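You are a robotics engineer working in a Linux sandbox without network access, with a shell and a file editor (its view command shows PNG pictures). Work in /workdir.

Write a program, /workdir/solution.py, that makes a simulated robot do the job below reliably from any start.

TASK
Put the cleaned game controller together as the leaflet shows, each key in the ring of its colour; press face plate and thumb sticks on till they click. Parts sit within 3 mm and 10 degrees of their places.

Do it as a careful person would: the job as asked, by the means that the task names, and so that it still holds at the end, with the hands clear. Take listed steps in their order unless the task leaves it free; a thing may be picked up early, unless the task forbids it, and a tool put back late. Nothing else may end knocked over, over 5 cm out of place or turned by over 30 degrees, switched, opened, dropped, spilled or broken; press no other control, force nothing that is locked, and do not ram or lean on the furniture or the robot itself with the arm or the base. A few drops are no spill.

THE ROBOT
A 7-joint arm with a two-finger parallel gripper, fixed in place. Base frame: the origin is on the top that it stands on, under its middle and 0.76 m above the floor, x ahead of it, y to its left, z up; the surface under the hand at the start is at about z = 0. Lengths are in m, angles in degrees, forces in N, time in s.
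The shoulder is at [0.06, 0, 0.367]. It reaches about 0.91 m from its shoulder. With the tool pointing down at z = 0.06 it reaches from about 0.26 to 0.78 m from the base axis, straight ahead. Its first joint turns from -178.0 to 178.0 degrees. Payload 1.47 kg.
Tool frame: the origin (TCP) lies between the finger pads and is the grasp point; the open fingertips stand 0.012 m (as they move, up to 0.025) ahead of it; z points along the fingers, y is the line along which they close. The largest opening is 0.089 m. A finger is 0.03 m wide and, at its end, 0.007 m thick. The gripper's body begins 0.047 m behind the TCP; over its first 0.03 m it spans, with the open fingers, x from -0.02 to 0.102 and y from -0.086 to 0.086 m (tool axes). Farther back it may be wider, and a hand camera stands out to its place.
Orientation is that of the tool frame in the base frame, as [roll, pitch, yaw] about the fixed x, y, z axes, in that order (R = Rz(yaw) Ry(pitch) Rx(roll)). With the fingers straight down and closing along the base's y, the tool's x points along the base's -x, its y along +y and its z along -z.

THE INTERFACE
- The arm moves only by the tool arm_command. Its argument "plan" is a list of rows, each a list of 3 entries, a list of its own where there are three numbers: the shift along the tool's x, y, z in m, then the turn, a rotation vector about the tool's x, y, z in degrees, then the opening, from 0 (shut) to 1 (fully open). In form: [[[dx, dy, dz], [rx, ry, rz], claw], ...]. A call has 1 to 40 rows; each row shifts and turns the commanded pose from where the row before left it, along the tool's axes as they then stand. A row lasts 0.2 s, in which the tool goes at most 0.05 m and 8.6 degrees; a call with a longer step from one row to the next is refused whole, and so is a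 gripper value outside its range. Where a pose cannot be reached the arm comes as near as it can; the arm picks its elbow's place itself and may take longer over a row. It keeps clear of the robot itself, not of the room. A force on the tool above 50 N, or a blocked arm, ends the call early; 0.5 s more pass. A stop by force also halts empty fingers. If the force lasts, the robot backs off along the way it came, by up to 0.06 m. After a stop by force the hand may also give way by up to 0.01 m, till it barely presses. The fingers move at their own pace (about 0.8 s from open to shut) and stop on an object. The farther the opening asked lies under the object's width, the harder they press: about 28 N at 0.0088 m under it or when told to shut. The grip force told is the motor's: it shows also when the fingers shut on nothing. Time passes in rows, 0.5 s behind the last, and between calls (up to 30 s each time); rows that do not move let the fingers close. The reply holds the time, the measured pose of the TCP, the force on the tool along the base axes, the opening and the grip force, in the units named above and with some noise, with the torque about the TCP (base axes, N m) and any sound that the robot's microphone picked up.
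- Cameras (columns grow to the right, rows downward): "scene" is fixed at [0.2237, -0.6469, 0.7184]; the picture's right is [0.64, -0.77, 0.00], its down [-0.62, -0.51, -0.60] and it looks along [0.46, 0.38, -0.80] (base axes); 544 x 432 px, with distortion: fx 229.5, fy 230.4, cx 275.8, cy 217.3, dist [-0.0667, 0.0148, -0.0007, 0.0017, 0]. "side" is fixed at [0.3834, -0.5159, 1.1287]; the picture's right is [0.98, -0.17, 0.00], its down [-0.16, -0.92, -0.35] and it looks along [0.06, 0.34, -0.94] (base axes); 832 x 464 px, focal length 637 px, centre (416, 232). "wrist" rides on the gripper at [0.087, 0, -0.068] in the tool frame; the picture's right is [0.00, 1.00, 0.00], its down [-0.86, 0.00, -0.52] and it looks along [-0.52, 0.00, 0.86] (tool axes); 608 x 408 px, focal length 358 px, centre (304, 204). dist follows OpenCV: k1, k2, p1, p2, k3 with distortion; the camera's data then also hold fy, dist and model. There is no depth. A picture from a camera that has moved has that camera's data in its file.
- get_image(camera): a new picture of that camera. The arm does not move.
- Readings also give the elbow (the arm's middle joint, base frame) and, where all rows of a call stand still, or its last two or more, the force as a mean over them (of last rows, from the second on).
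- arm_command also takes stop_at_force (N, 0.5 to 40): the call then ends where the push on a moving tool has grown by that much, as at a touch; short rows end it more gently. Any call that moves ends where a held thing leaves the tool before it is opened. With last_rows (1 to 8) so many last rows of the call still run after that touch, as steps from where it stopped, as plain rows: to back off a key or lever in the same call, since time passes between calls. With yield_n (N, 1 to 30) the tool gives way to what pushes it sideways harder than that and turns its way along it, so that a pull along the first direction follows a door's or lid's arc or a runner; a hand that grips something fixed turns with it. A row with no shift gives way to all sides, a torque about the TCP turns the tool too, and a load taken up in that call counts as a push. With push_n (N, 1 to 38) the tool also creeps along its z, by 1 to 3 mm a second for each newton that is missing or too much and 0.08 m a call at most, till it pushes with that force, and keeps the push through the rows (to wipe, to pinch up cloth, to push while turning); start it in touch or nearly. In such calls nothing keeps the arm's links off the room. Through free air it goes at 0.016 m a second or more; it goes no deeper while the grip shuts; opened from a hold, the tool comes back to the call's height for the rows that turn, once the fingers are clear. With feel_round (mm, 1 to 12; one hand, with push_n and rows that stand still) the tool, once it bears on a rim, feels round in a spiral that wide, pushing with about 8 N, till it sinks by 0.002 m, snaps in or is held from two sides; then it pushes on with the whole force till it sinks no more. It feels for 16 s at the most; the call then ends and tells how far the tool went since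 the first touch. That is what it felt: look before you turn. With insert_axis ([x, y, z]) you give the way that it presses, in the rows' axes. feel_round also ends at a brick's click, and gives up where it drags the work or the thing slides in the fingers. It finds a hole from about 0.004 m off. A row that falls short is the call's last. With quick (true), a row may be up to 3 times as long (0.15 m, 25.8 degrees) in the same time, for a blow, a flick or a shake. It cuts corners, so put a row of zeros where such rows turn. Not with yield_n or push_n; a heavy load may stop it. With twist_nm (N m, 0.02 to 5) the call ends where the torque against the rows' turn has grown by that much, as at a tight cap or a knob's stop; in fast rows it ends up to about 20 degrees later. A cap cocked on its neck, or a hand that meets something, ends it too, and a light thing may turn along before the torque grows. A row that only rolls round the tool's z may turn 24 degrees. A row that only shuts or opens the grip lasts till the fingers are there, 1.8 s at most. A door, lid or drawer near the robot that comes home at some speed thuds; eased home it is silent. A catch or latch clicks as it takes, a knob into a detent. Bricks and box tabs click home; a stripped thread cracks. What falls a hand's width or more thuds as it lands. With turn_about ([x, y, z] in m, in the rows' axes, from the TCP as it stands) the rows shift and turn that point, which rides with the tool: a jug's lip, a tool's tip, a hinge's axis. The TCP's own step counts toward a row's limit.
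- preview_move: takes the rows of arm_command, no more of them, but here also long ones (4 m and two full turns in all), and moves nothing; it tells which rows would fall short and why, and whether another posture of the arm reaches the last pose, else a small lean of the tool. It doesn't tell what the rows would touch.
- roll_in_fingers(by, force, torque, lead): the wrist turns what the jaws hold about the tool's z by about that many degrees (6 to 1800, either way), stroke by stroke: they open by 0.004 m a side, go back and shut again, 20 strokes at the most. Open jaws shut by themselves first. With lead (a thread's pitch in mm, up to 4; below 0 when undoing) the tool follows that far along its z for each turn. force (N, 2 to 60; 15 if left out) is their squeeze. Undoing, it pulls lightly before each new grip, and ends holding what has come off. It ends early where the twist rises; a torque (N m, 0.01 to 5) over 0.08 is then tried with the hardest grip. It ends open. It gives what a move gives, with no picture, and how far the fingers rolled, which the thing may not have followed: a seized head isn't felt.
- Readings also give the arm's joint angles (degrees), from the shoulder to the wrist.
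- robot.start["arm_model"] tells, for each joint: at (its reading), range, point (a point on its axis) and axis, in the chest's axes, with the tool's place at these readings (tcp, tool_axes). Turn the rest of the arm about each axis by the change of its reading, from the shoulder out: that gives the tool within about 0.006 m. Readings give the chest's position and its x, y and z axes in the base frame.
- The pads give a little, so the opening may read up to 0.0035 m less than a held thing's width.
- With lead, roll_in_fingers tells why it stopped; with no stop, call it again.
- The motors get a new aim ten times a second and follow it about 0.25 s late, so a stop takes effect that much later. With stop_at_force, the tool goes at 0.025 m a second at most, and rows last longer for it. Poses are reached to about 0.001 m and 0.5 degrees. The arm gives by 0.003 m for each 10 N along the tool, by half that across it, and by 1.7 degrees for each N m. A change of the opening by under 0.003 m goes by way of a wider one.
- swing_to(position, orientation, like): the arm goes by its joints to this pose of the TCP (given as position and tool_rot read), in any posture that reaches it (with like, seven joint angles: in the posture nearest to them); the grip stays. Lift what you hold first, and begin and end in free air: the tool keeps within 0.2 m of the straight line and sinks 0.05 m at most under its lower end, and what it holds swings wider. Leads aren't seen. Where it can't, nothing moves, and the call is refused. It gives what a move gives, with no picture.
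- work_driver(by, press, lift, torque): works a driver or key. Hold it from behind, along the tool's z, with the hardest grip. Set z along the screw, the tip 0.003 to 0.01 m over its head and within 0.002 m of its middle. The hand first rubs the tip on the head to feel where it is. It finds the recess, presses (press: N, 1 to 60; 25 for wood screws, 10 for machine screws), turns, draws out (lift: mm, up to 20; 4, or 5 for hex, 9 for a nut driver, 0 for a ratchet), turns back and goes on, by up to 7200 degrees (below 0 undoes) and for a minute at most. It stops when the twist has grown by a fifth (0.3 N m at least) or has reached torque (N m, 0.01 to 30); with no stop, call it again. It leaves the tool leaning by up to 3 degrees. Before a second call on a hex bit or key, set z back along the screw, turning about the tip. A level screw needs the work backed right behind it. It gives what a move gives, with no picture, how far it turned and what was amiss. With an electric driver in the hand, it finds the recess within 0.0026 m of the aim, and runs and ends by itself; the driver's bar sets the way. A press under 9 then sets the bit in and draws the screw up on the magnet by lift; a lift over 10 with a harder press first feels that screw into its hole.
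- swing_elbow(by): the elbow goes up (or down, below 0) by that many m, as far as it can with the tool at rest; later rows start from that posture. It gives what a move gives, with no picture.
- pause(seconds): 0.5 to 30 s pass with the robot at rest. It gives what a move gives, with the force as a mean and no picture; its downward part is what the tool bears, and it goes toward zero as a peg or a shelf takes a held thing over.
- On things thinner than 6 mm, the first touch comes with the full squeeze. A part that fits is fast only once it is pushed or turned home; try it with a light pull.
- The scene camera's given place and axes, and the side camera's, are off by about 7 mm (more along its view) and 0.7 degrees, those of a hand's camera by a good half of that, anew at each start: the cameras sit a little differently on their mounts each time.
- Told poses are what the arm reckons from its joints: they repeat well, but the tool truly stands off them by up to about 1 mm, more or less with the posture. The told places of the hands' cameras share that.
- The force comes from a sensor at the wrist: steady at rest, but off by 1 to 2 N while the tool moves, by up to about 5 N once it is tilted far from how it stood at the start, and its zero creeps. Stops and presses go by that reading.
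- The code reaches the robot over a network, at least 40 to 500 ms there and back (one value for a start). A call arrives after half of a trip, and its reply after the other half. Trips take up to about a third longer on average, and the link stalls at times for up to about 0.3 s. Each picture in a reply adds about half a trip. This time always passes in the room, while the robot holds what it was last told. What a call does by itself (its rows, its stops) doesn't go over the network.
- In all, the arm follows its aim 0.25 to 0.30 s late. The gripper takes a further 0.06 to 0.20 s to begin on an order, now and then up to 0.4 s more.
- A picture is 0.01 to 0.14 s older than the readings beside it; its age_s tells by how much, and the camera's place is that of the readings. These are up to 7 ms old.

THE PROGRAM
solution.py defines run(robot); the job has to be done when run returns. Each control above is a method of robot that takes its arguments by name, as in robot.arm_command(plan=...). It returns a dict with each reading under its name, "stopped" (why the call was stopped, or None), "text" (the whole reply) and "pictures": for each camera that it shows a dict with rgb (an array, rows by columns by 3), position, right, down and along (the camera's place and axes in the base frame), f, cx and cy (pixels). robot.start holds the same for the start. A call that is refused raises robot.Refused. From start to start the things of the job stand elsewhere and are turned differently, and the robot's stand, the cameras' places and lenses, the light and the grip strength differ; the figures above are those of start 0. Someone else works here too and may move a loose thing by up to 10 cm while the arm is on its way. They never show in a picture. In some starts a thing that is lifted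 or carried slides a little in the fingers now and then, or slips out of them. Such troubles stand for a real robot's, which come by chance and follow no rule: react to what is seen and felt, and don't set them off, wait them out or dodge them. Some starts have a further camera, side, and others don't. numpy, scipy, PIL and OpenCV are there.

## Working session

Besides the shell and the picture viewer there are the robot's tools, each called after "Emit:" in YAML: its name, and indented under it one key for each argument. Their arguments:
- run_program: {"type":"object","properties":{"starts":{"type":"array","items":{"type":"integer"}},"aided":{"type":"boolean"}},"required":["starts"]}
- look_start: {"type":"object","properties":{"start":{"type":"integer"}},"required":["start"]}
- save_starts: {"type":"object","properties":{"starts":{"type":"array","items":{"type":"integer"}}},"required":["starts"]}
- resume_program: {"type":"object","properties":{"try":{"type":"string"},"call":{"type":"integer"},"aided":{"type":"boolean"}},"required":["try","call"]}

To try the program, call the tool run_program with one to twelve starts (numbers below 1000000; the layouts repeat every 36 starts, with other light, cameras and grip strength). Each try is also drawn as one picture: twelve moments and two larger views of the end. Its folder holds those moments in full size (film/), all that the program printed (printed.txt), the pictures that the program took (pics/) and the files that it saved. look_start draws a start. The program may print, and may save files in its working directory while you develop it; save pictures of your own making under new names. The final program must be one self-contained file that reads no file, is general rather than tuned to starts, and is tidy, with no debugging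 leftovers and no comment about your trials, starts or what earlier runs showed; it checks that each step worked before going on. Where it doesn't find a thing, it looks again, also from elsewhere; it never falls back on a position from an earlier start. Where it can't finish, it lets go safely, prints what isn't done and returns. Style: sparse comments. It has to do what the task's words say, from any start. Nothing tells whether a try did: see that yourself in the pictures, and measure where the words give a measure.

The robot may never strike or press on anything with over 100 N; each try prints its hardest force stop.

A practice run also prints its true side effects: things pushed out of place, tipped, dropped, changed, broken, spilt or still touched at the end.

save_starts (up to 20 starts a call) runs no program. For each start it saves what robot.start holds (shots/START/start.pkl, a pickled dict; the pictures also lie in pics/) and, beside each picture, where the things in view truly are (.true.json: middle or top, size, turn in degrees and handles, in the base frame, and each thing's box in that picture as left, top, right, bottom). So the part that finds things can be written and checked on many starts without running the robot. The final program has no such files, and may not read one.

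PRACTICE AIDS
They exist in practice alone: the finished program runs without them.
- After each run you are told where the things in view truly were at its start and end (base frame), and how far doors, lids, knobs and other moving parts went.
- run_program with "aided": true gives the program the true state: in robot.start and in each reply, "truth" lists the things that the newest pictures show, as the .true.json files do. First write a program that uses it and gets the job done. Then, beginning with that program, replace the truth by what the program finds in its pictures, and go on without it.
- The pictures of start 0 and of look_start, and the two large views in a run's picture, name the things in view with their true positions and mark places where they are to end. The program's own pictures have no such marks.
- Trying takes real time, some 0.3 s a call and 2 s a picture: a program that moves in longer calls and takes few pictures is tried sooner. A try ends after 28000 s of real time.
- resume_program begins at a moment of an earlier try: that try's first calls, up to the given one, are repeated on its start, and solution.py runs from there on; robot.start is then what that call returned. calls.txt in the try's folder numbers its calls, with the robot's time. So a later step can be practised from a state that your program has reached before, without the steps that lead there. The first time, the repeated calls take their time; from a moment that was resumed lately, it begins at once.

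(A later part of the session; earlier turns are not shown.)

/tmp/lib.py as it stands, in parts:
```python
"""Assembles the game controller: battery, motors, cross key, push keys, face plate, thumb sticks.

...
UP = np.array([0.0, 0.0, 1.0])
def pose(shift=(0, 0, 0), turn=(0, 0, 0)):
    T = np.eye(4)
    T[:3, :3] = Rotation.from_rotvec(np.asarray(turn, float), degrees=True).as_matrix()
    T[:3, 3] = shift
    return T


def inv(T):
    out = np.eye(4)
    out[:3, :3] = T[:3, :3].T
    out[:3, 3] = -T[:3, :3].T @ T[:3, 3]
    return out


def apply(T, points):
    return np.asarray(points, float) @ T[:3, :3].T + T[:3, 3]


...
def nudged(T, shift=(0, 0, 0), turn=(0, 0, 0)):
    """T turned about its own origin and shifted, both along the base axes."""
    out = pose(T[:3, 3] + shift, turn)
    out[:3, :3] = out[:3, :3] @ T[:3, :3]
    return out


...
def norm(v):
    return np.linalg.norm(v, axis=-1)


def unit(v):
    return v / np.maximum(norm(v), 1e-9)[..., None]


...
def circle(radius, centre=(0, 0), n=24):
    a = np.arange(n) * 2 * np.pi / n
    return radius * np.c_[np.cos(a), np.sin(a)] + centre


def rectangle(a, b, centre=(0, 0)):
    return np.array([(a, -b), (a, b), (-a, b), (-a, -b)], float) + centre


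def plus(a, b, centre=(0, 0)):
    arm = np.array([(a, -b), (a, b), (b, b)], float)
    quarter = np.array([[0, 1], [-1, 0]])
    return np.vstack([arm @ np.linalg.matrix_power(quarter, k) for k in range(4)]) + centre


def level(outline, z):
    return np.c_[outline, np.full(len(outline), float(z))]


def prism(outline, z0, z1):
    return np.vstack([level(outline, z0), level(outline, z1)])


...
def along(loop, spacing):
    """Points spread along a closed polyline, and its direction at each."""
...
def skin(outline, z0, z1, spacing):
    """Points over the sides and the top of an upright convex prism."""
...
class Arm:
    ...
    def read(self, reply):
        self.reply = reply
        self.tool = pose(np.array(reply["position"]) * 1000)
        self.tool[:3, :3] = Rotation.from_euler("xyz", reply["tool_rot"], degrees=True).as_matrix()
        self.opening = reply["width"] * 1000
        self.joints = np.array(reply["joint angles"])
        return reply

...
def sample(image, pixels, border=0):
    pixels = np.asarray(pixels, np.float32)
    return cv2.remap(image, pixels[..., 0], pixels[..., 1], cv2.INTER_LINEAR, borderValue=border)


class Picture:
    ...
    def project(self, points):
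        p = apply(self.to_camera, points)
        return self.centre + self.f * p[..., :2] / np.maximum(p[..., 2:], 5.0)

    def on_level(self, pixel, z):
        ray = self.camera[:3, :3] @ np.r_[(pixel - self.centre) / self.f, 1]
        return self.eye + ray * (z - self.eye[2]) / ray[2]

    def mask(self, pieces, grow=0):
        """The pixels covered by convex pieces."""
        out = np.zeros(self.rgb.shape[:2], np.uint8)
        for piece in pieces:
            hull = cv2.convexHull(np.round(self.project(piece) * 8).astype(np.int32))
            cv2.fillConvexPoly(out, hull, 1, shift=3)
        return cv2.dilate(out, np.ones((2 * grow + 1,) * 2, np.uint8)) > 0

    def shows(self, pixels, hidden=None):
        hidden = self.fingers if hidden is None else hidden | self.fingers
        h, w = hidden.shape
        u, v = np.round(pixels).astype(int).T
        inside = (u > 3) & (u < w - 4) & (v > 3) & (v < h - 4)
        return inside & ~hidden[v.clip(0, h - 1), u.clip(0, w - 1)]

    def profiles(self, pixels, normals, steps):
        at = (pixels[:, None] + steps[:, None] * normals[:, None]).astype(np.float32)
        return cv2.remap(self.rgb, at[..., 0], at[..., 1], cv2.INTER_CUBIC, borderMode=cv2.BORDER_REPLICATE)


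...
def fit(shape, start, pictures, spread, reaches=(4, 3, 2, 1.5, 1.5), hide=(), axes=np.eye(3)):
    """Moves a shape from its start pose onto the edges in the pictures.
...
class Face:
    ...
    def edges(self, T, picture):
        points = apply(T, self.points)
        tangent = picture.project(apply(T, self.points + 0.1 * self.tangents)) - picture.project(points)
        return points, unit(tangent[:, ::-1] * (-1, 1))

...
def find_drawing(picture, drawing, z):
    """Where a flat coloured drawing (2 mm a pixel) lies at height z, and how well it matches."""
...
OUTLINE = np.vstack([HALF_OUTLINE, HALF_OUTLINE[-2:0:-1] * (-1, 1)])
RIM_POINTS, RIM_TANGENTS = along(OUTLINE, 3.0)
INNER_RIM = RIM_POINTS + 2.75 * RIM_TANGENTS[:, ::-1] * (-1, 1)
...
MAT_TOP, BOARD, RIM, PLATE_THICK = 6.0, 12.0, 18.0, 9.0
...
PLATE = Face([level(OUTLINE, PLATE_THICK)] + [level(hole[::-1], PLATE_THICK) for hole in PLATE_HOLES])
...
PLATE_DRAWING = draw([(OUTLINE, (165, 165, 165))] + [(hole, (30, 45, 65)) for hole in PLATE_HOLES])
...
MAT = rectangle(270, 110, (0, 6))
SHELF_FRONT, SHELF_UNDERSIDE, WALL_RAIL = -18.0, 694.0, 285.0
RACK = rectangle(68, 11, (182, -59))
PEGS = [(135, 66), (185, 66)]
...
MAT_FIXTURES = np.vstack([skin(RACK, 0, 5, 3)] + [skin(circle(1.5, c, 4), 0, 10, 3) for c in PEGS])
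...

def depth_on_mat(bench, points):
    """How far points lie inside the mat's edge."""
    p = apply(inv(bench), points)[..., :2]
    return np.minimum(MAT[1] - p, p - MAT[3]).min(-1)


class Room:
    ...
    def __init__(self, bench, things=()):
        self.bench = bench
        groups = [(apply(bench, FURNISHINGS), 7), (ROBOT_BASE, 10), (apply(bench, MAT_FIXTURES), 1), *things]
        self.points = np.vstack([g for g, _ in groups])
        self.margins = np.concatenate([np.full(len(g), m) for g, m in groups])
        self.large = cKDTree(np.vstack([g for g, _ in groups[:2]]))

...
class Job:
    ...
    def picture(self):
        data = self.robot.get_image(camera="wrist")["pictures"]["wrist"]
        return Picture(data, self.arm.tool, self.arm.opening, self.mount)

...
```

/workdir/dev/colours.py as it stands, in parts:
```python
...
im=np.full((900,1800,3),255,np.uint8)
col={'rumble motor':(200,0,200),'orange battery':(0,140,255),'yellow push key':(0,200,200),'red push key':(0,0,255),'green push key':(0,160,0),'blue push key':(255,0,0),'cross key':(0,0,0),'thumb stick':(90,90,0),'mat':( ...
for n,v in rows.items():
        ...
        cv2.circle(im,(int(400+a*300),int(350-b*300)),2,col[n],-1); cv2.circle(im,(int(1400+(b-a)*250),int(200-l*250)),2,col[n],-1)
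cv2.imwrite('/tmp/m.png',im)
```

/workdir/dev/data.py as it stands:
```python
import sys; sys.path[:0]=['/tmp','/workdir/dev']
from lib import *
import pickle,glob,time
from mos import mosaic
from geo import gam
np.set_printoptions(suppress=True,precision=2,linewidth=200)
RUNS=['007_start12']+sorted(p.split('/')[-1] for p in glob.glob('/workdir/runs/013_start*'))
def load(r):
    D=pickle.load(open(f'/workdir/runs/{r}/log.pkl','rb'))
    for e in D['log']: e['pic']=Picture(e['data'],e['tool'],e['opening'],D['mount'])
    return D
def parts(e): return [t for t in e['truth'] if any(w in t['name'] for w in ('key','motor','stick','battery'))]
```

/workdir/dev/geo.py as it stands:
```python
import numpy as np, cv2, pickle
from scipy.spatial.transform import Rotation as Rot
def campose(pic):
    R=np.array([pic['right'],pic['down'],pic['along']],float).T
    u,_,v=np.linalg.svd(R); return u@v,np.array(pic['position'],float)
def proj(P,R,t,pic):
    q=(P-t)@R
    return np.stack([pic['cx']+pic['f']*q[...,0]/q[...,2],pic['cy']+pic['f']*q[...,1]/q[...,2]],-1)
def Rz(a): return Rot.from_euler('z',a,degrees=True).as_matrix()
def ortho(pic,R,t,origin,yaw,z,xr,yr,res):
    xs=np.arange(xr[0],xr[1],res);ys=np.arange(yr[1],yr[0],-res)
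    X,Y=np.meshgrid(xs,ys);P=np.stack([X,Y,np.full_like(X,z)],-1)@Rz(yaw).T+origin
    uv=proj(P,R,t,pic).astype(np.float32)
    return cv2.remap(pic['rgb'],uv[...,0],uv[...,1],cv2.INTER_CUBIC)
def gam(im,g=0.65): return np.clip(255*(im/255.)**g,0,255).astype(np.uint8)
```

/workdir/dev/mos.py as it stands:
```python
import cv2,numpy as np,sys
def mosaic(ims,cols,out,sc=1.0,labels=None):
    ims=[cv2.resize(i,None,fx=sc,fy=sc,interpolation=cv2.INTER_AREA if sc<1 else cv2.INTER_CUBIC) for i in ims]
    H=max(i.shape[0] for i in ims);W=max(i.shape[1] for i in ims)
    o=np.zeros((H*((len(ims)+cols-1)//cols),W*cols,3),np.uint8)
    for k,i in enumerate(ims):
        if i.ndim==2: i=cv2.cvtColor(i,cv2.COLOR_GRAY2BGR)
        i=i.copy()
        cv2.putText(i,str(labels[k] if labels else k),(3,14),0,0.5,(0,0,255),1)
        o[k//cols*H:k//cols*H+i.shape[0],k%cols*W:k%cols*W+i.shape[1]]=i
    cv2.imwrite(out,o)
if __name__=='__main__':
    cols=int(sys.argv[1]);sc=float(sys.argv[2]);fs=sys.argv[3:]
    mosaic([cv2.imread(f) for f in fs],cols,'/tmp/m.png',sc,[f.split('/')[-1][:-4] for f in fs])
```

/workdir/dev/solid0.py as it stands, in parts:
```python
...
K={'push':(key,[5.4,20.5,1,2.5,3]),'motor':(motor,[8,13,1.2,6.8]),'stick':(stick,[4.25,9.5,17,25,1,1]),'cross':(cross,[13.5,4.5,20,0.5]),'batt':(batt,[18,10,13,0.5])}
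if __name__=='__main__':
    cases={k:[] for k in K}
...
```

```bash
cd /workdir; mv src/d_job.py src/f_job.py; cat > src/d_parts.py <<'E'


# ---------------------------------------------------------------- the loose parts

def lathe(*profile):
    return np.vstack([level(circle(radius), z) for radius, z in profile])


def block(a, b, height):
    return np.vstack([level(rectangle(a - 1.2, b - 1.2), 0), prism(rectangle(a, b), 1.2, height)])


class Kind:
    """A sort of part: convex pieces, with the origin moved to their middle.

    `tint` is its colour as log(red / green) and log(blue / green), `period` the turn after which it looks the same
    (0 if round), and `rests` the ways it can lie, each a roll about its axis and then a tilt, upright first.
    """

    def __init__(self, name, pieces, tint, period, rests, top=None):
        self.name, self.tint, self.period = name, np.array(tint), period
        self.half = max(p[:, 2].max() for p in pieces) / 2
        self.pieces = [p - self.half * UP for p in pieces]
        self.points = np.vstack(self.pieces)
        self.top = None if top is None else along(level(top, self.half), 1.0)
        self.rests = [pose(turn=(0, tilt, 0)) @ pose(turn=(0, 0, roll)) for roll, tilt in rests]
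        self.rests = [nudged(T, -apply(T, self.points)[:, 2].min() * UP) for T in self.rests]

    def headings(self, rest, step):
        return np.arange(0, 360 if abs(rest[2, 2]) < 0.9 else self.period or 1, step)

    def edges(self, T, picture):
        """Points of the outline and of the top's rim, with their normals in the picture."""
        pieces = [apply(T, p) for p in self.pieces]
        hulls = [p[cv2.convexHull(np.float32(picture.project(p)), returnPoints=False)[:, 0]] for p in pieces]
        loops = [along(hull, 0.7) for hull in hulls]
        if len(hulls) == 2:
            for k, other in enumerate(picture.project(hull) for hull in hulls[::-1]):
                outward = unit(np.roll(other, -1, 0) - other)[:, ::-1] * (1, -1)
                free = ((picture.project(loops[k][0])[:, None] - other) * outward).sum(2).max(1) > -0.05
                loops[k] = loops[k][0][free], loops[k][1][free]
        if self.top and T[:3, 2] @ (picture.eye - apply(T, self.half * UP)) > 0:
            loops.append((apply(T, self.top[0]), self.top[1] @ T[:3, :3].T))
        points, tangents = (np.vstack(x) for x in zip(*loops))
        return points, picture.normals(points, tangents)

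    @staticmethod
    def slope(colours):
        return norm(gaussian_filter1d(colours, 2, axis=1, order=1)) / 0.7

    def may_be(self, tint):
        """Whether a colour could be this kind's; glare pales it."""
        if norm(self.tint) < 0.3:
            return norm(tint - self.tint) < 0.22
        depth = np.clip(tint @ self.tint / norm(self.tint) ** 2, 0.72 if self.tint[1] > 0 else 0.4, 1.6)
        return norm(tint - depth * self.tint) < 0.2


KEY_BODY = [lathe((4.2, 0), (5.4, 1.2), (5.4, 17.4), (3.6, 19.8), (1.0, 20.5))]
KEYS = [Kind(f"{colour} key", KEY_BODY, tint, 0, [(0, 0), (0, 90)]) for colour, tint in (
    ("blue", (-0.36, 0.5)), ("red", (0.86, -0.09)), ("yellow", (0.17, -1.07)), ("green", (-0.64, -0.53)))]
BATTERY = Kind("battery", [block(17.9, 9.9, 13)], (0.41, -0.84), 180, [(0, 0), (90, 90)], rectangle(17.9, 9.9))
MOTOR = Kind("motor", [lathe((6.8, 0), (8, 1.2), (8, 11.8), (6.9, 13))], (-0.03, 0), 0, [(0, 0), (0, 90)], circle(6.9))
CROSS_KEY = Kind("cross key", [block(13.2, 4.45, 20), block(4.45, 13.2, 20)], (-0.04, 0.1), 90,
                 [(0, 0), (0, 90), (45, 90)], plus(13.2, 4.45))
STICK = Kind("thumb stick", [lathe((4.55, 0), (4.55, 17)), lathe((9.4, 17), (9.4, 24.2), (8.8, 24.9))], (-0.04, 0.1), 0,
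             [(0, 0), (0, 74.5), (0, 180)])
KINDS = [*KEYS, BATTERY, MOTOR, CROSS_KEY, STICK]


class Part:
    def __init__(self, kind, T, share):
        self.kind, self.pose, self.share = kind, T, share
        self.centre = T[:3, 3]
        self.pieces = [apply(T, p) for p in kind.pieces]


def tint_of(rgb, white):
    logs = np.log(rgb + 8) - np.log(white + 8)
    return logs[..., ::2] - logs[..., 1:2]


def spots(picture, white, searched):
    """Pixels at which something stands out from its surroundings, with its colour there."""
    size = picture.f / picture.eye[2]
    smooth = cv2.GaussianBlur(picture.rgb, (0, 0), size)
    around = np.float32(cv2.medianBlur(np.uint8(smooth), 2 * int(32 * size) + 1))
    contrast = norm(tint_of(smooth, around)) + 0.3 * np.abs(np.log((smooth[..., 1] + 8) / (around[..., 1] + 8))).clip(0, 0.7)
    contrast = cv2.GaussianBlur(np.float32(contrast * searched), (0, 0), 2.5 * size)
    peaks = (contrast == cv2.dilate(contrast, np.ones((int(9 * size),) * 2))) & (contrast > 0.045) & searched
    return [(np.array([u, v]), tint_of(smooth[v, u], white)) for v, u in np.argwhere(peaks)]


def guesses(kind, picture, pixel, floor):
    """The poses of a kind near a pixel whose outlines run best along the picture's edges, one for each rest."""
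    reach = int(14 * picture.f / norm(picture.on_level(pixel, floor) - picture.eye))
    half, out = 3 * reach, []
    field = picture.edge_field(pixel, half + reach)
    for rest in kind.rests:
        z = floor + rest[2, 3]
        best = []
        for heading in kind.headings(rest, 15):
            T = nudged(rest, picture.on_level(pixel, z) - rest[:3, 3], (0, 0, heading))
            points, normals = kind.edges(T, picture)
            stencil = np.zeros((2 * half + 1, 2 * half + 1, 2), np.float32)
            u, v = np.round(picture.project(points) - pixel + half).astype(int).clip(0, 2 * half).T
            np.add.at(stencil, (v, u), np.c_[normals[:, 0] ** 2 - normals[:, 1] ** 2, 2 * normals.prod(1)] / len(u))
            _, match, _, at = cv2.minMaxLoc(cv2.matchTemplate(field, stencil, cv2.TM_CCORR))
            best.append((match, nudged(T, picture.on_level(pixel + at - reach, z) - T[:3, 3])))
        out.append(max(best, key=lambda b: b[0]))
    return out
E
python - <<'E'
import re
p='/workdir/src/b_vision.py'; s=open(p).read()
s=s.replace('''    def on_level(self, pixel, z):''','''    def normals(self, points, tangents):
        return unit((self.project(points + 0.1 * tangents) - self.project(points))[:, ::-1] * (-1, 1))

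    def on_level(self, pixel, z):''')
s=s.replace('''        tangent = picture.project(apply(T, self.points + 0.1 * self.tangents)) - picture.project(points)
        return points, unit(tangent[:, ::-1] * (-1, 1))''','''        return points, picture.normals(points, self.tangents @ T[:3, :3].T)''')
s=s.replace('''    def profiles(self''','''    def edge_field(self, pixel, half):
        """Round a pixel, the directions of the edges as doubled angles, weak edges counting less."""
        steps = np.arange(-half, half + 1)
        at = np.float32(np.dstack(np.meshgrid(steps, steps)) + pixel)
        patch = cv2.remap(self.rgb, at[..., 0], at[..., 1], cv2.INTER_NEAREST, borderMode=cv2.BORDER_REPLICATE)
        dy, dx = np.gradient(cv2.GaussianBlur(np.log(patch + 30), (0, 0), 0.9), axis=(0, 1))
        field = np.dstack([(dx * dx - dy * dy).sum(2), (2 * dx * dy).sum(2)])
        return cv2.GaussianBlur(field / (norm(field)[..., None] + 0.04 ** 2), (0, 0), 0.8)

    def profiles(self''')
open(p,'w').write(s)
E
cat src/[a-z]_*.py > /tmp/lib.py
cat > dev/t_det.py <<'E'
from data import *
def white_of(D):
    w=[]
    for e in D['log'][1:7]:
        p=e['pic']; px=p.project(apply(D['shell'],level((RIM_POINTS+INNER_RIM)/2,RIM))); px=px[p.shows(px)]
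        w.append(np.median(sample(p.rgb,px[None])[0],0))
    return np.median(w,0)
NAME={'rumble motor':'motor','orange battery':'battery','cross key':'cross key','thumb stick':'thumb stick',**{c+' push key':c+' key' for c in('red','blue','green','yellow')}}
def true_parts(D,i):
    L=D['log']
    for k in sorted(range(len(L)),key=lambda k:abs(k-i)):
        if len(parts(L[k]))>=10: return parts(L[k])
if __name__=='__main__':
  ims=[]
  for r in sys.argv[1:]:
    D=load(r); white=white_of(D)
    for i in range(7,11):
        p=D['log'][i]['pic']; t0=time.time()
        searched=~(p.fingers|p.mask([apply(D['shell'],prism(OUTLINE,0,20))],2))
        im=cv2.resize(gam(p.rgb[...,::-1]),None,fx=1.5,fy=1.5); S=spots(p,white,searched)
        for px,tint in S:
            cv2.circle(im,tuple((px*1.5).astype(int).tolist()),2,(0,0,255),-1)
            floor=6 if depth_on_mat(D['shell'],p.on_level(px,8))>0 else 0
            G=[(m,k,T) for k in KINDS if k.may_be(tint) for m,T in guesses(k,p,px,floor)]
            if G:
                m,k,T=max(G,key=lambda g:g[0])
                if m>0.25:
                    for q in p.project(k.edges(T,p)[0]): cv2.circle(im,tuple((q*1.5).round().astype(int).tolist()),0,(0,255,0),-1)
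                    cv2.putText(im,f'{k.name[:5]} {m:.2f}',tuple((px*1.5+15).astype(int).tolist()),0,0.45,(0,0,255),1)
        print(r,i,len(S),time.time()-t0); ims.append(im)
  mosaic(ims,2,'/tmp/m.png')
E
cd dev; python t_det.py 007_start12
```

```text
007_start12 7 114 22.369868993759155
007_start12 8 67 11.470208644866943
007_start12 9 77 14.317874908447266
007_start12 10 101 17.786126136779785
```

View /tmp/m.png

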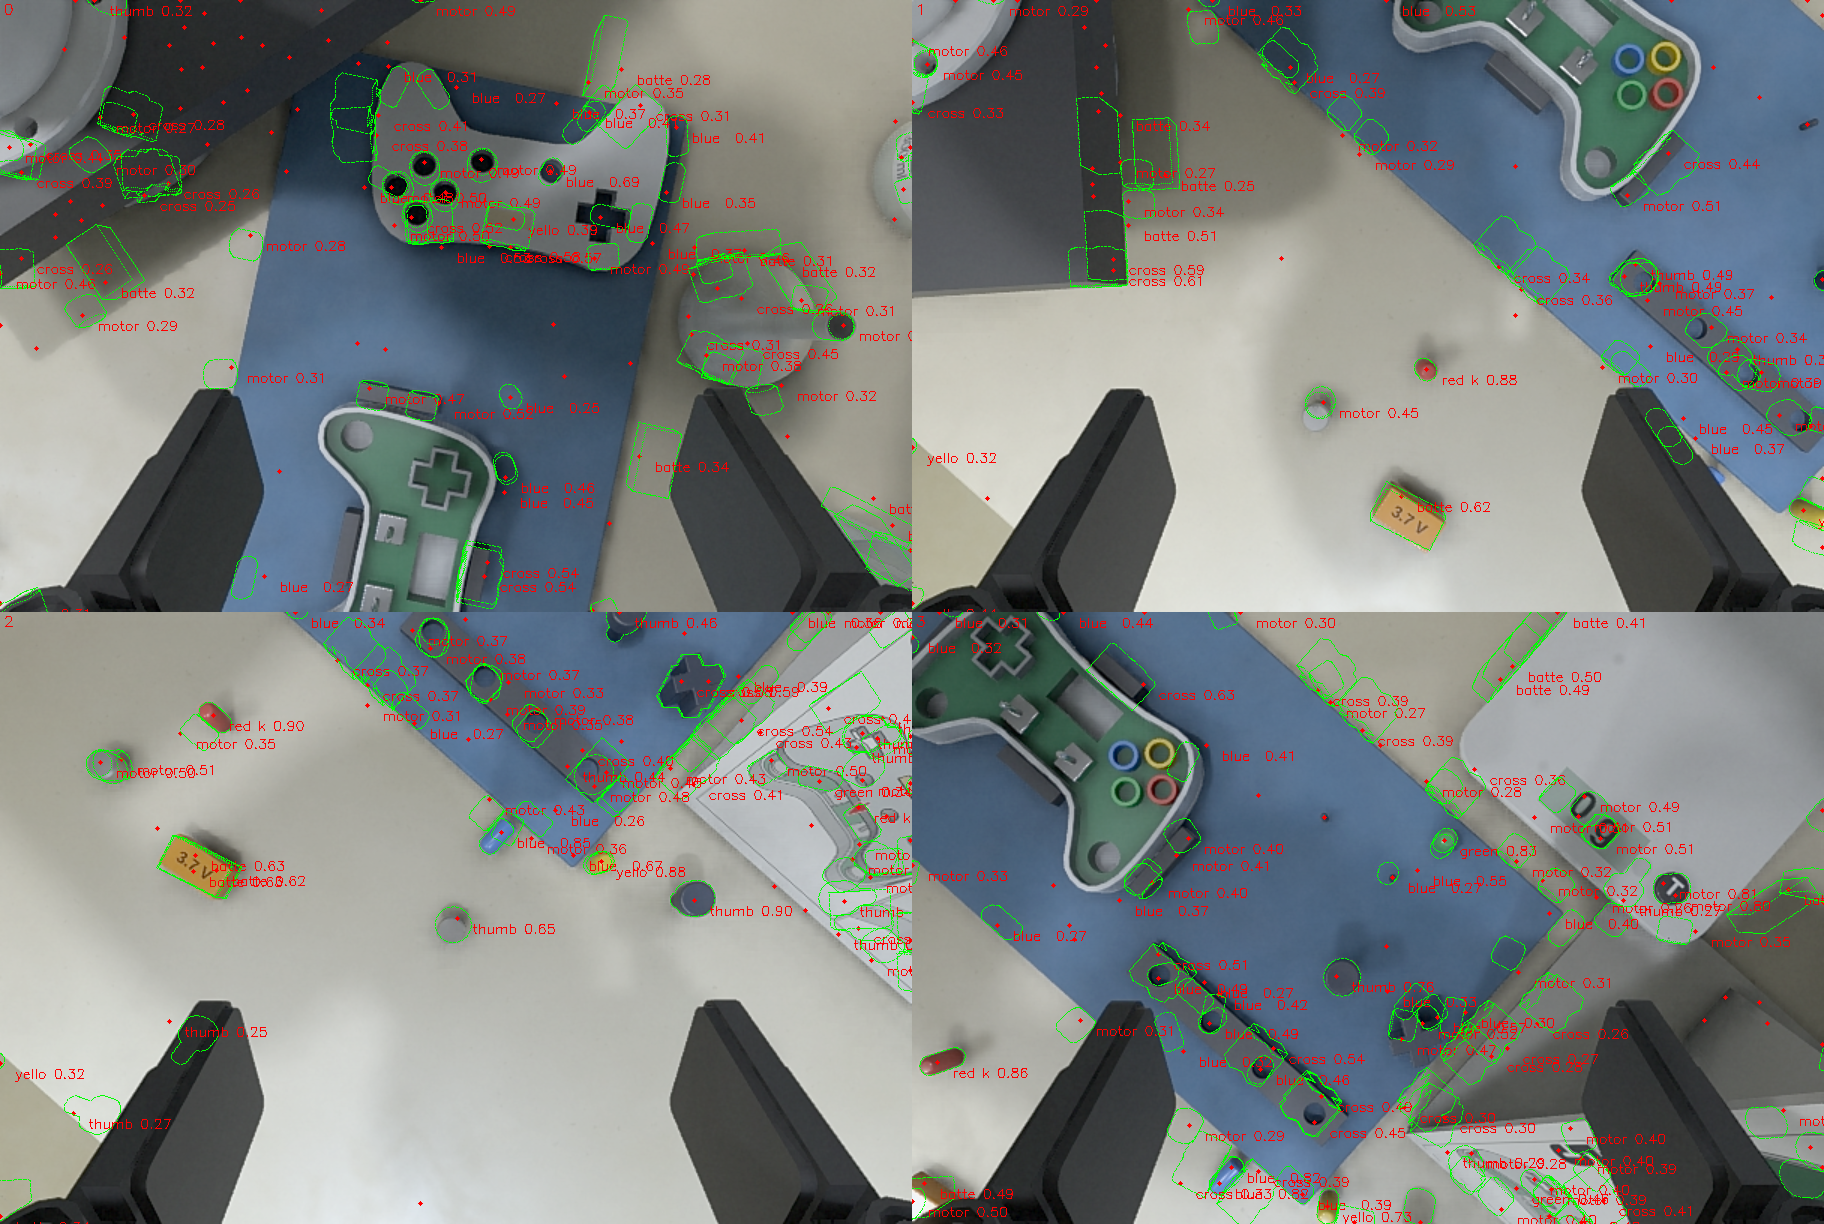

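```bash
cd /workdir/dev; cat > /tmp/v.py <<'E'
import sys; sys.path[:0]=['/workdir/dev']
from data import *
D=load('013_start22')
ims=[]
for i,z,(x0,x1,y0,y1) in ((7,10,(-110,110,-60,70)),(10,5,(70,290,-110,20)),(10,10,(-10,210,-40,90)),(2,10,(-110,110,-60,70))):
    p=D['log'][i]['pic']
    X,Y=np.meshgrid(np.arange(x0,x1,0.25),np.arange(y1,y0,-0.25))
    im=gam(sample(p.rgb,p.project(apply(D['shell'],np.dstack([X,Y,X*0+z]))))[...,::-1]).copy()
    for x in range(x0,x1,10):
        for y in range(y0,y1,10): cv2.circle(im,((x-x0)*4,(y1-y)*4),2 if x%50==0 and y%50==0 else 1,(0,0,255),-1)
    ims.append(im)
mosaic(ims,2,'/tmp/m.png')
E
python /tmp/v.py
```

```text
(no output)
```

View /tmp/m.png

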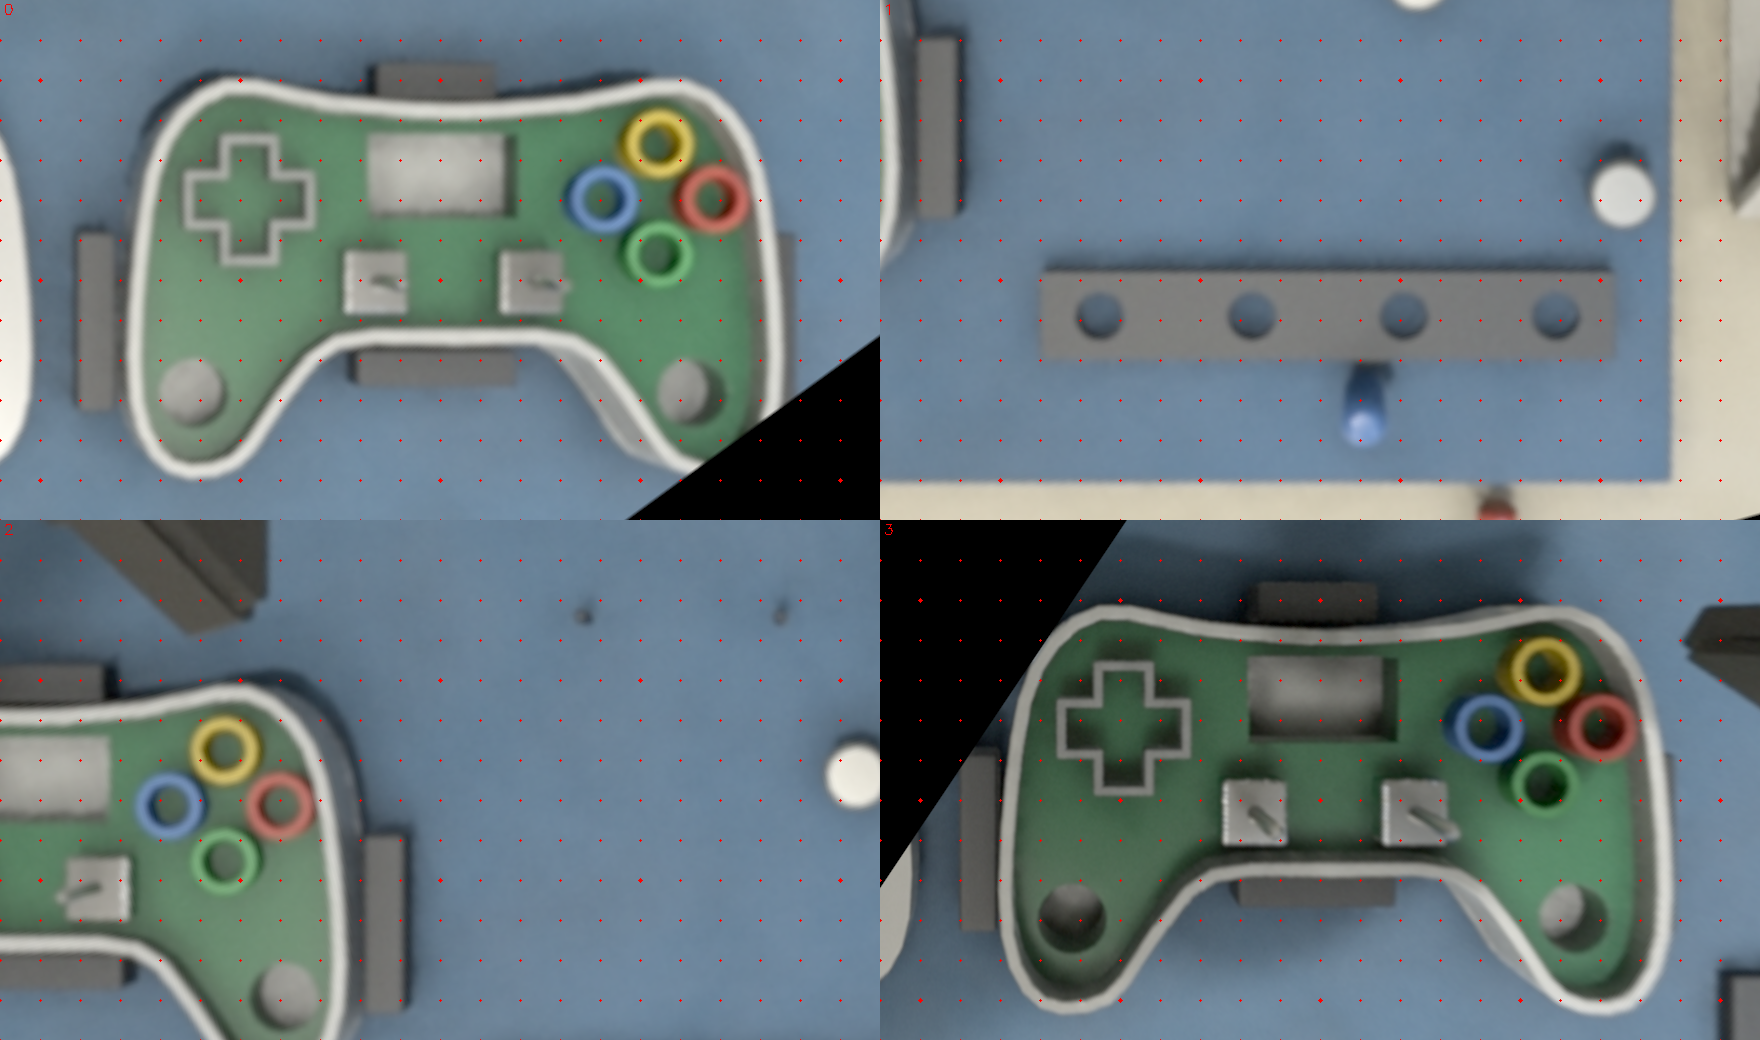

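```bash
cd /workdir; python - <<'E'
p='/workdir/src/c_things.py'; s=open(p).read()
a=s.index('RACK = rectangle'); b=s.index('def depth_on_mat')
s=s[:a]+'''BENCH_FRONT = -350.0
RACK, RACK_TOP = rectangle(71, 11.5, (182, -58.7)), 5.0
RACK_HOLES = [circle(6, (x, -58.7)) for x in (125, 163, 201, 239)]
PEGS = [skin(circle(1.5, c, 4), 0, 10, 3) for c in ((135, 66), (185, 66))]
JIG = [skin(rectangle(*size), 0, 10, 3) for size in
       ((5, 22.5, (-85, -10.5)), (5, 22.5, (85, -10.5)), (15, 5.5, (0, 49)), (20, 5, (0, -21)))]
FURNISHINGS = [points - MAT_TOP * UP for points in (
    np.vstack([[(x, -35 + 0.57 * z, z) for x in np.arange(285, 700, 12) for z in np.linspace(0, 265, 28)],  # leaflet
               [(285, y, z) for z in np.linspace(0, 265, 28) for y in np.arange(-35 + 0.57 * z, 160, 10)]]),
    skin(rectangle(90, 62, (-5, 241)), 0, 147, 15),  # jug
    skin(circle(38, (-165, 181)), 0, 12, 12), skin(circle(18, (-165, 181)), 0, 90, 12),  # funnel
    skin(circle(45, (-235, 281)), 0, 185, 15), skin(circle(135, (-400, 221)), 0, 100, 20),  # soap, bowl
    skin(rectangle(85, 100, (245, 236)), 0, 21, 10))]  # scale
ROBOT_BASE = [skin(rectangle(142, 172, (0, 30)), 68, 100, 12), skin(circle(70, (60, 0)), 100, 420, 20),
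              skin(circle(135), 0, 68, 20), skin(circle(32, (-85, 174)), 100, 900, 25)]


'''+s[b:]
s=s.replace('''        groups = [(apply(bench, FURNISHINGS), 7), (ROBOT_BASE, 10), (apply(bench, MAT_FIXTURES), 1), *things]''','''        groups = [(apply(bench, np.vstack(FURNISHINGS)), 7), (np.vstack(ROBOT_BASE), 10),
                  (apply(bench, np.vstack(PEGS + JIG + [skin(RACK, 0, RACK_TOP, 3)])), 1), *things]''')
open(p,'w').write(s)
p='/workdir/src/b_vision.py'; s=open(p).read()
s=s.replace('''        for piece in pieces:
            hull = cv2.convexHull(np.round(self.project(piece) * 8).astype(np.int32))
            cv2.fillConvexPoly(out, hull, 1, shift=3)''','''        for piece in pieces:
            ahead = piece[apply(self.to_camera, piece)[:, 2] > 20]
            if len(ahead) > 2:
                cv2.fillConvexPoly(out, cv2.convexHull(np.round(self.project(ahead) * 8).astype(np.int32)), 1, shift=3)''')
s=s.replace('''        ray = self.camera[:3, :3] @ np.r_[(pixel - self.centre) / self.f, 1]
        return self.eye + ray * (z - self.eye[2]) / ray[2]''','''        ray = (pixel - self.centre) / self.f @ self.camera[:3, :2].T + self.camera[:3, 2]
        return self.eye + ray * (z - self.eye[2]) / np.minimum(ray[..., 2:], -0.01)''')
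open(p,'w').write(s)
p='/workdir/src/d_parts.py'; s=open(p).read()
a=s.index('def spots'); b=s.index('def guesses')
s=s[:a]+'''def standing_out(picture, bench):
    """How much each pixel differs from the bare mat, rack or bench top."""
    size = picture.f / picture.eye[2]
    smooth = cv2.GaussianBlur(picture.rgb, (0, 0), 0.7 * size)
    around = np.float32(cv2.medianBlur(np.uint8(smooth), 2 * int(32 * size) + 1))
    rack = picture.mask([apply(bench, prism(RACK, 0, RACK_TOP))])
    grounds = [(around, True)] + [(np.median(smooth[rack], 0), rack)] * bool(rack.any())
    return np.min([np.where(where, norm(tint_of(smooth, ground)) + 0.3 * np.abs(
        np.log((smooth[..., 1] + 8) / (ground[..., 1] + 8))).clip(0, 0.5), 1) for ground, where in grounds], 0)


def spots(picture, contrast):
    """The middles of the patches that stand out."""
    size = picture.f / picture.eye[2]
    contrast = cv2.morphologyEx(np.float32(contrast), cv2.MORPH_OPEN, np.ones((int(4 * size),) * 2))
    contrast = cv2.GaussianBlur(contrast, (0, 0), 3 * size)
    peaks = (contrast == cv2.dilate(contrast, np.ones((int(12 * size),) * 2))) & (contrast > 0.04)
    return np.argwhere(peaks)[:, ::-1]


'''+s[b:]
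open(p,'w').write(s)
E
cat src/[a-z]_*.py > /tmp/lib.py
cat > dev/t_det.py <<'E'
from data import *
def white_of(D):
    w=[]
    for e in D['log'][1:7]:
        p=e['pic']; px=p.project(apply(D['shell'],level((RIM_POINTS+INNER_RIM)/2,RIM))); px=px[p.shows(px)]
        w.append(np.median(sample(p.rgb,px[None])[0],0))
    return np.median(w,0)
NAME={'rumble motor':'motor','orange battery':'battery','cross key':'cross key','thumb stick':'thumb stick',**{c+' push key':c+' key' for c in('red','blue','green','yellow')}}
def true_parts(D,i):
    L=D['log']
    for k in sorted(range(len(L)),key=lambda k:abs(k-i)):
        if len(parts(L[k]))>=10: return parts(L[k])
def plate_of(D):
    best=[]
    for i in (7,8):
        p=D['log'][i]['pic']; g,m=find_drawing(p,PLATE_DRAWING,15); T,sh=fit(PLATE,nudged(g,6*UP),[p],(9,9,6,1,1,4)); best.append((sh,i,T))
    return max(best)[2]
def covers(D):
    B=D['shell']
    return [apply(B,q) for q in FURNISHINGS+JIG+PEGS+[prism(OUTLINE,0,RIM)]]+ROBOT_BASE+[apply(plate_of(D),prism(OUTLINE,0,9))]
if __name__=='__main__':
  ims=[]
  for r in sys.argv[1:]:
    D=load(r); white=white_of(D); C=covers(D)
    for i in range(7,11):
        p=D['log'][i]['pic']; t0=time.time()
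        searched=~(p.fingers|p.mask(C,2))
        con=standing_out(p,D['shell'])*searched
        im=gam(p.rgb[...,::-1]); im[~searched]//=2
        for px in spots(p,con): cv2.circle(im,tuple(px.tolist()),2,(0,0,255),-1)
        print(r,i,time.time()-t0); ims+=[im,np.uint8((con*600).clip(0,255))]
  mosaic(ims,4,'/tmp/m.png',0.8)
E
cd dev; python t_det.py 007_start12 013_start28
```

```text
007_start12 7 0.045020103454589844
007_start12 8 0.053406715393066406
007_start12 9 0.06806206703186035
007_start12 10 0.06350374221801758
013_start28 7 0.049334049224853516
013_start28 8 0.059113264083862305
013_start28 9 0.0499882698059082
013_start28 10 0.0593571662902832
numpy/_core/fromnumeric.py:3860: RuntimeWarning: Mean of empty slice.
  return _methods._mean(a, axis=axis, dtype=dtype,
numpy/_core/_methods.py:136: RuntimeWarning: invalid value encountered in divide
  ret = um.true_divide(
```

View /tmp/m.png

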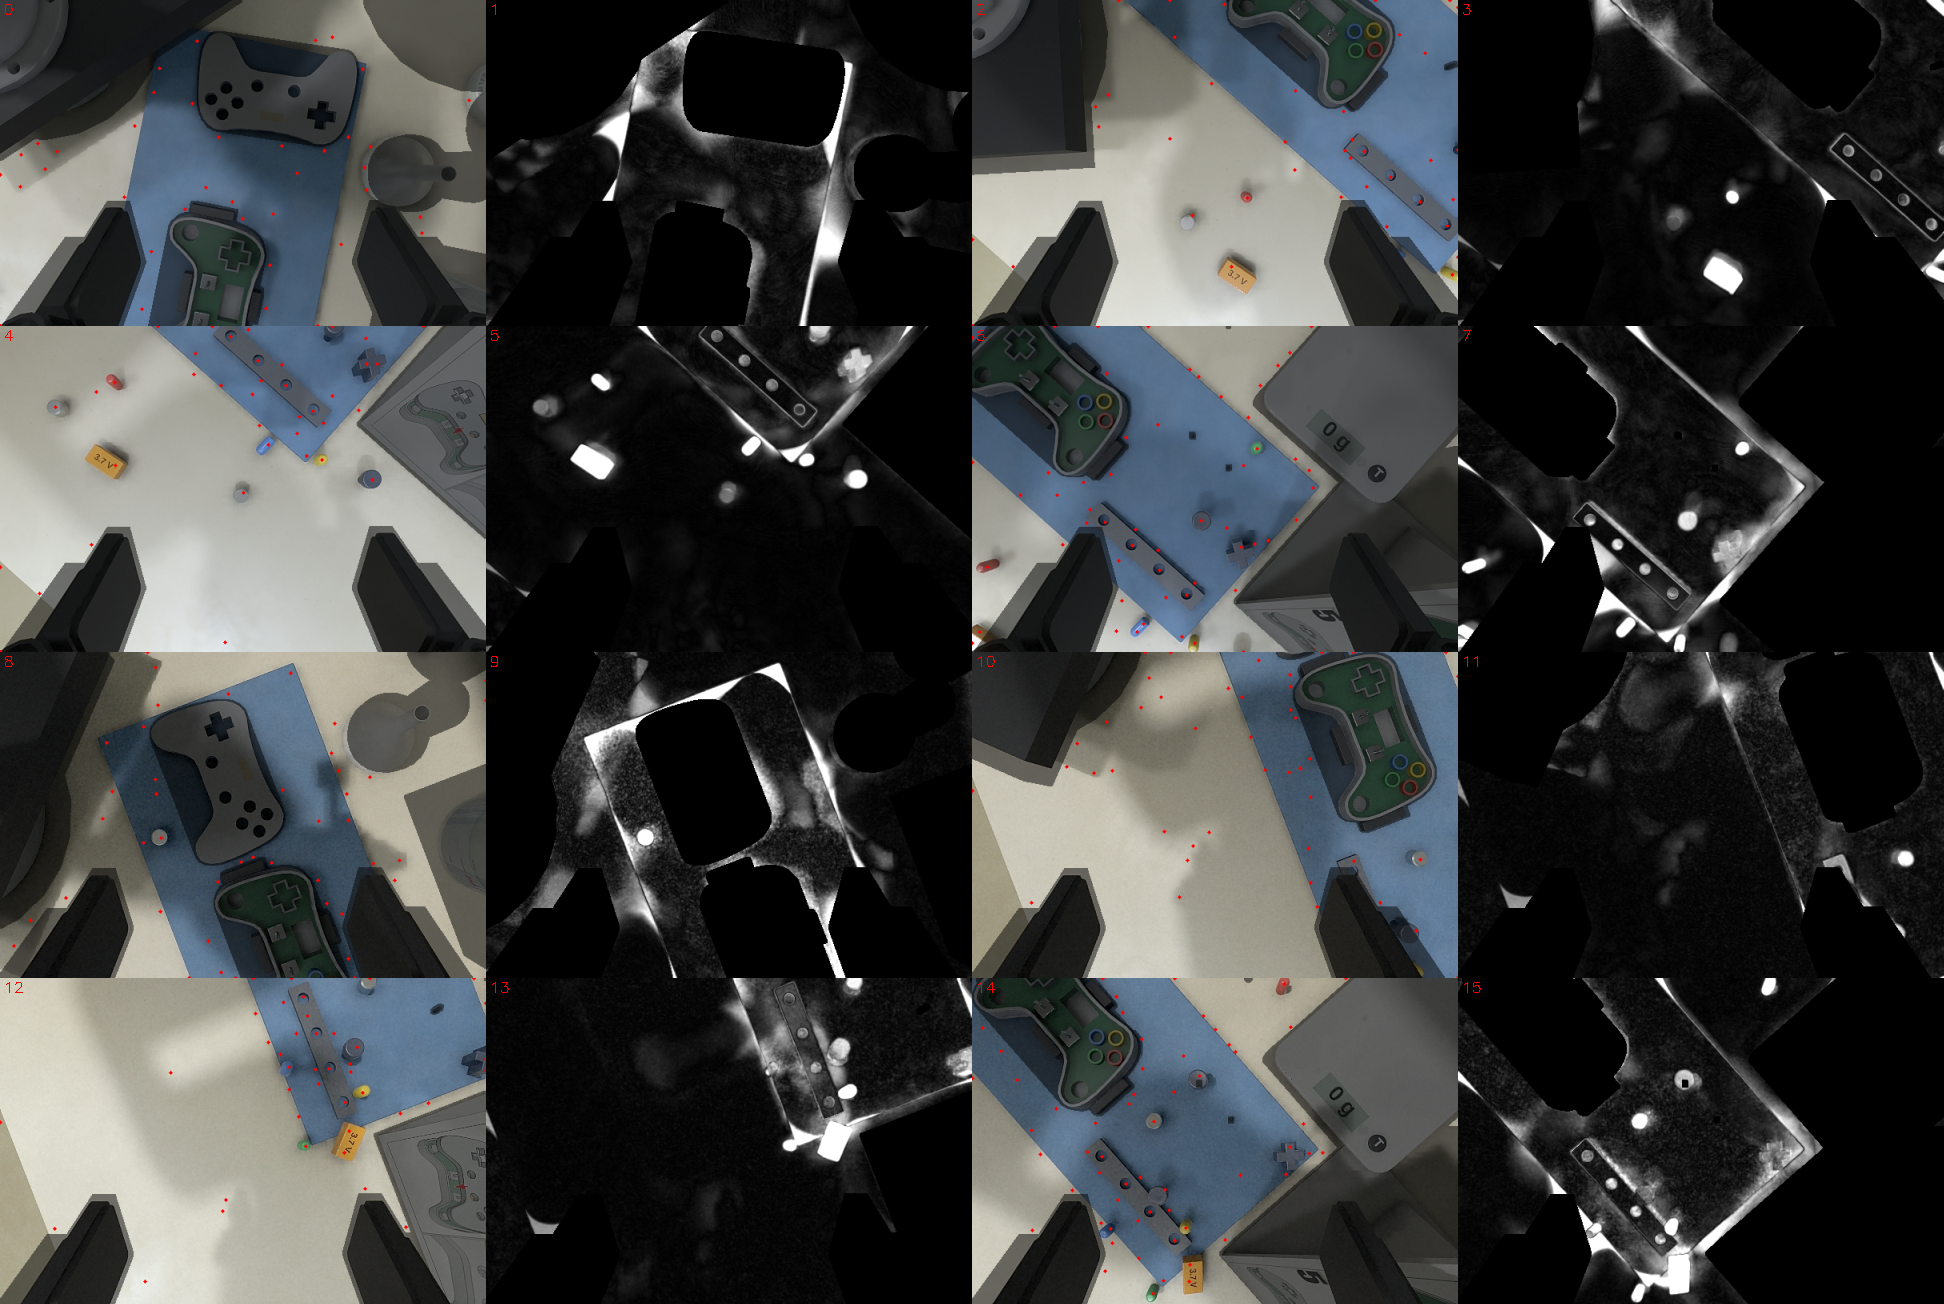

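```bash
cd /workdir; python - <<'E'
p='/workdir/src/d_parts.py'; s=open(p).read()
a=s.index('def standing_out'); b=s.index('def spots')
s=s[:a]+'''def standing_out(picture, bench, covers):
    """How much each pixel differs from the bare rack, mat or bench top; nothing where these are covered."""
    size = picture.f / picture.eye[2]
    smooth = cv2.GaussianBlur(picture.rgb, (0, 0), 0.7 * size)
    rack, mat = (picture.mask([apply(bench, slab(*box))]) for box in ((RACK, 0, RACK_TOP), (MAT, -MAT_TOP, 0)))
    holes = picture.mask([apply(bench, level(hole, RACK_TOP)) for hole in RACK_HOLES])
    ground = picture.on_level(np.indices(mat.shape).T.transpose(1, 0, 2)[..., ::-1], 0)
    searched = ~picture.fingers & ~picture.mask(covers, 2) & (apply(inv(bench), ground)[..., 1] > BENCH_FRONT)
    contrast = np.ones(mat.shape)
    for surface in (rack & ~holes, mat & (holes | ~rack), ~mat):
        if (surface & searched).any():
            alone = np.where((surface & searched)[..., None], smooth, np.median(smooth[surface & searched], 0))
            around = np.float32(cv2.medianBlur(np.uint8(alone), 2 * int(32 * size) + 1))
            shade = np.abs(np.log((smooth[..., 1] + 8) / (around[..., 1] + 8)))
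            differs = norm(tint_of(smooth, around)) + 0.3 * shade.clip(0, 0.5)
            contrast = np.where(cv2.dilate(np.uint8(surface), np.ones((5, 5))), np.minimum(contrast, differs), contrast)
    return contrast * searched


'''+s[b:]
s=s.replace("np.indices(mat.shape).T.transpose(1, 0, 2)[..., ::-1]","np.dstack(np.indices(mat.shape)[::-1])").replace("slab(*box)","skin(*box, 30)").replace("(contrast > 0.04)","(contrast > 0.06)")
open(p,'w').write(s)
p='/workdir/dev/t_det.py'; s=open(p).read()
s=s.replace("standing_out(p,D['shell'])*searched","standing_out(p,D['shell'],C)").replace("JIG+PEGS+","JIG+")
open(p,'w').write(s)
E
cat src/[a-z]_*.py > /tmp/lib.py; cd dev; python t_det.py 007_start12 013_start28
```

```text
007_start12 7 0.10315489768981934
007_start12 8 0.11189746856689453
007_start12 9 0.11337518692016602
007_start12 10 0.10391712188720703
013_start28 7 0.10307788848876953
013_start28 8 0.11762571334838867
013_start28 9 0.11327648162841797
013_start28 10 0.10681653022766113
```

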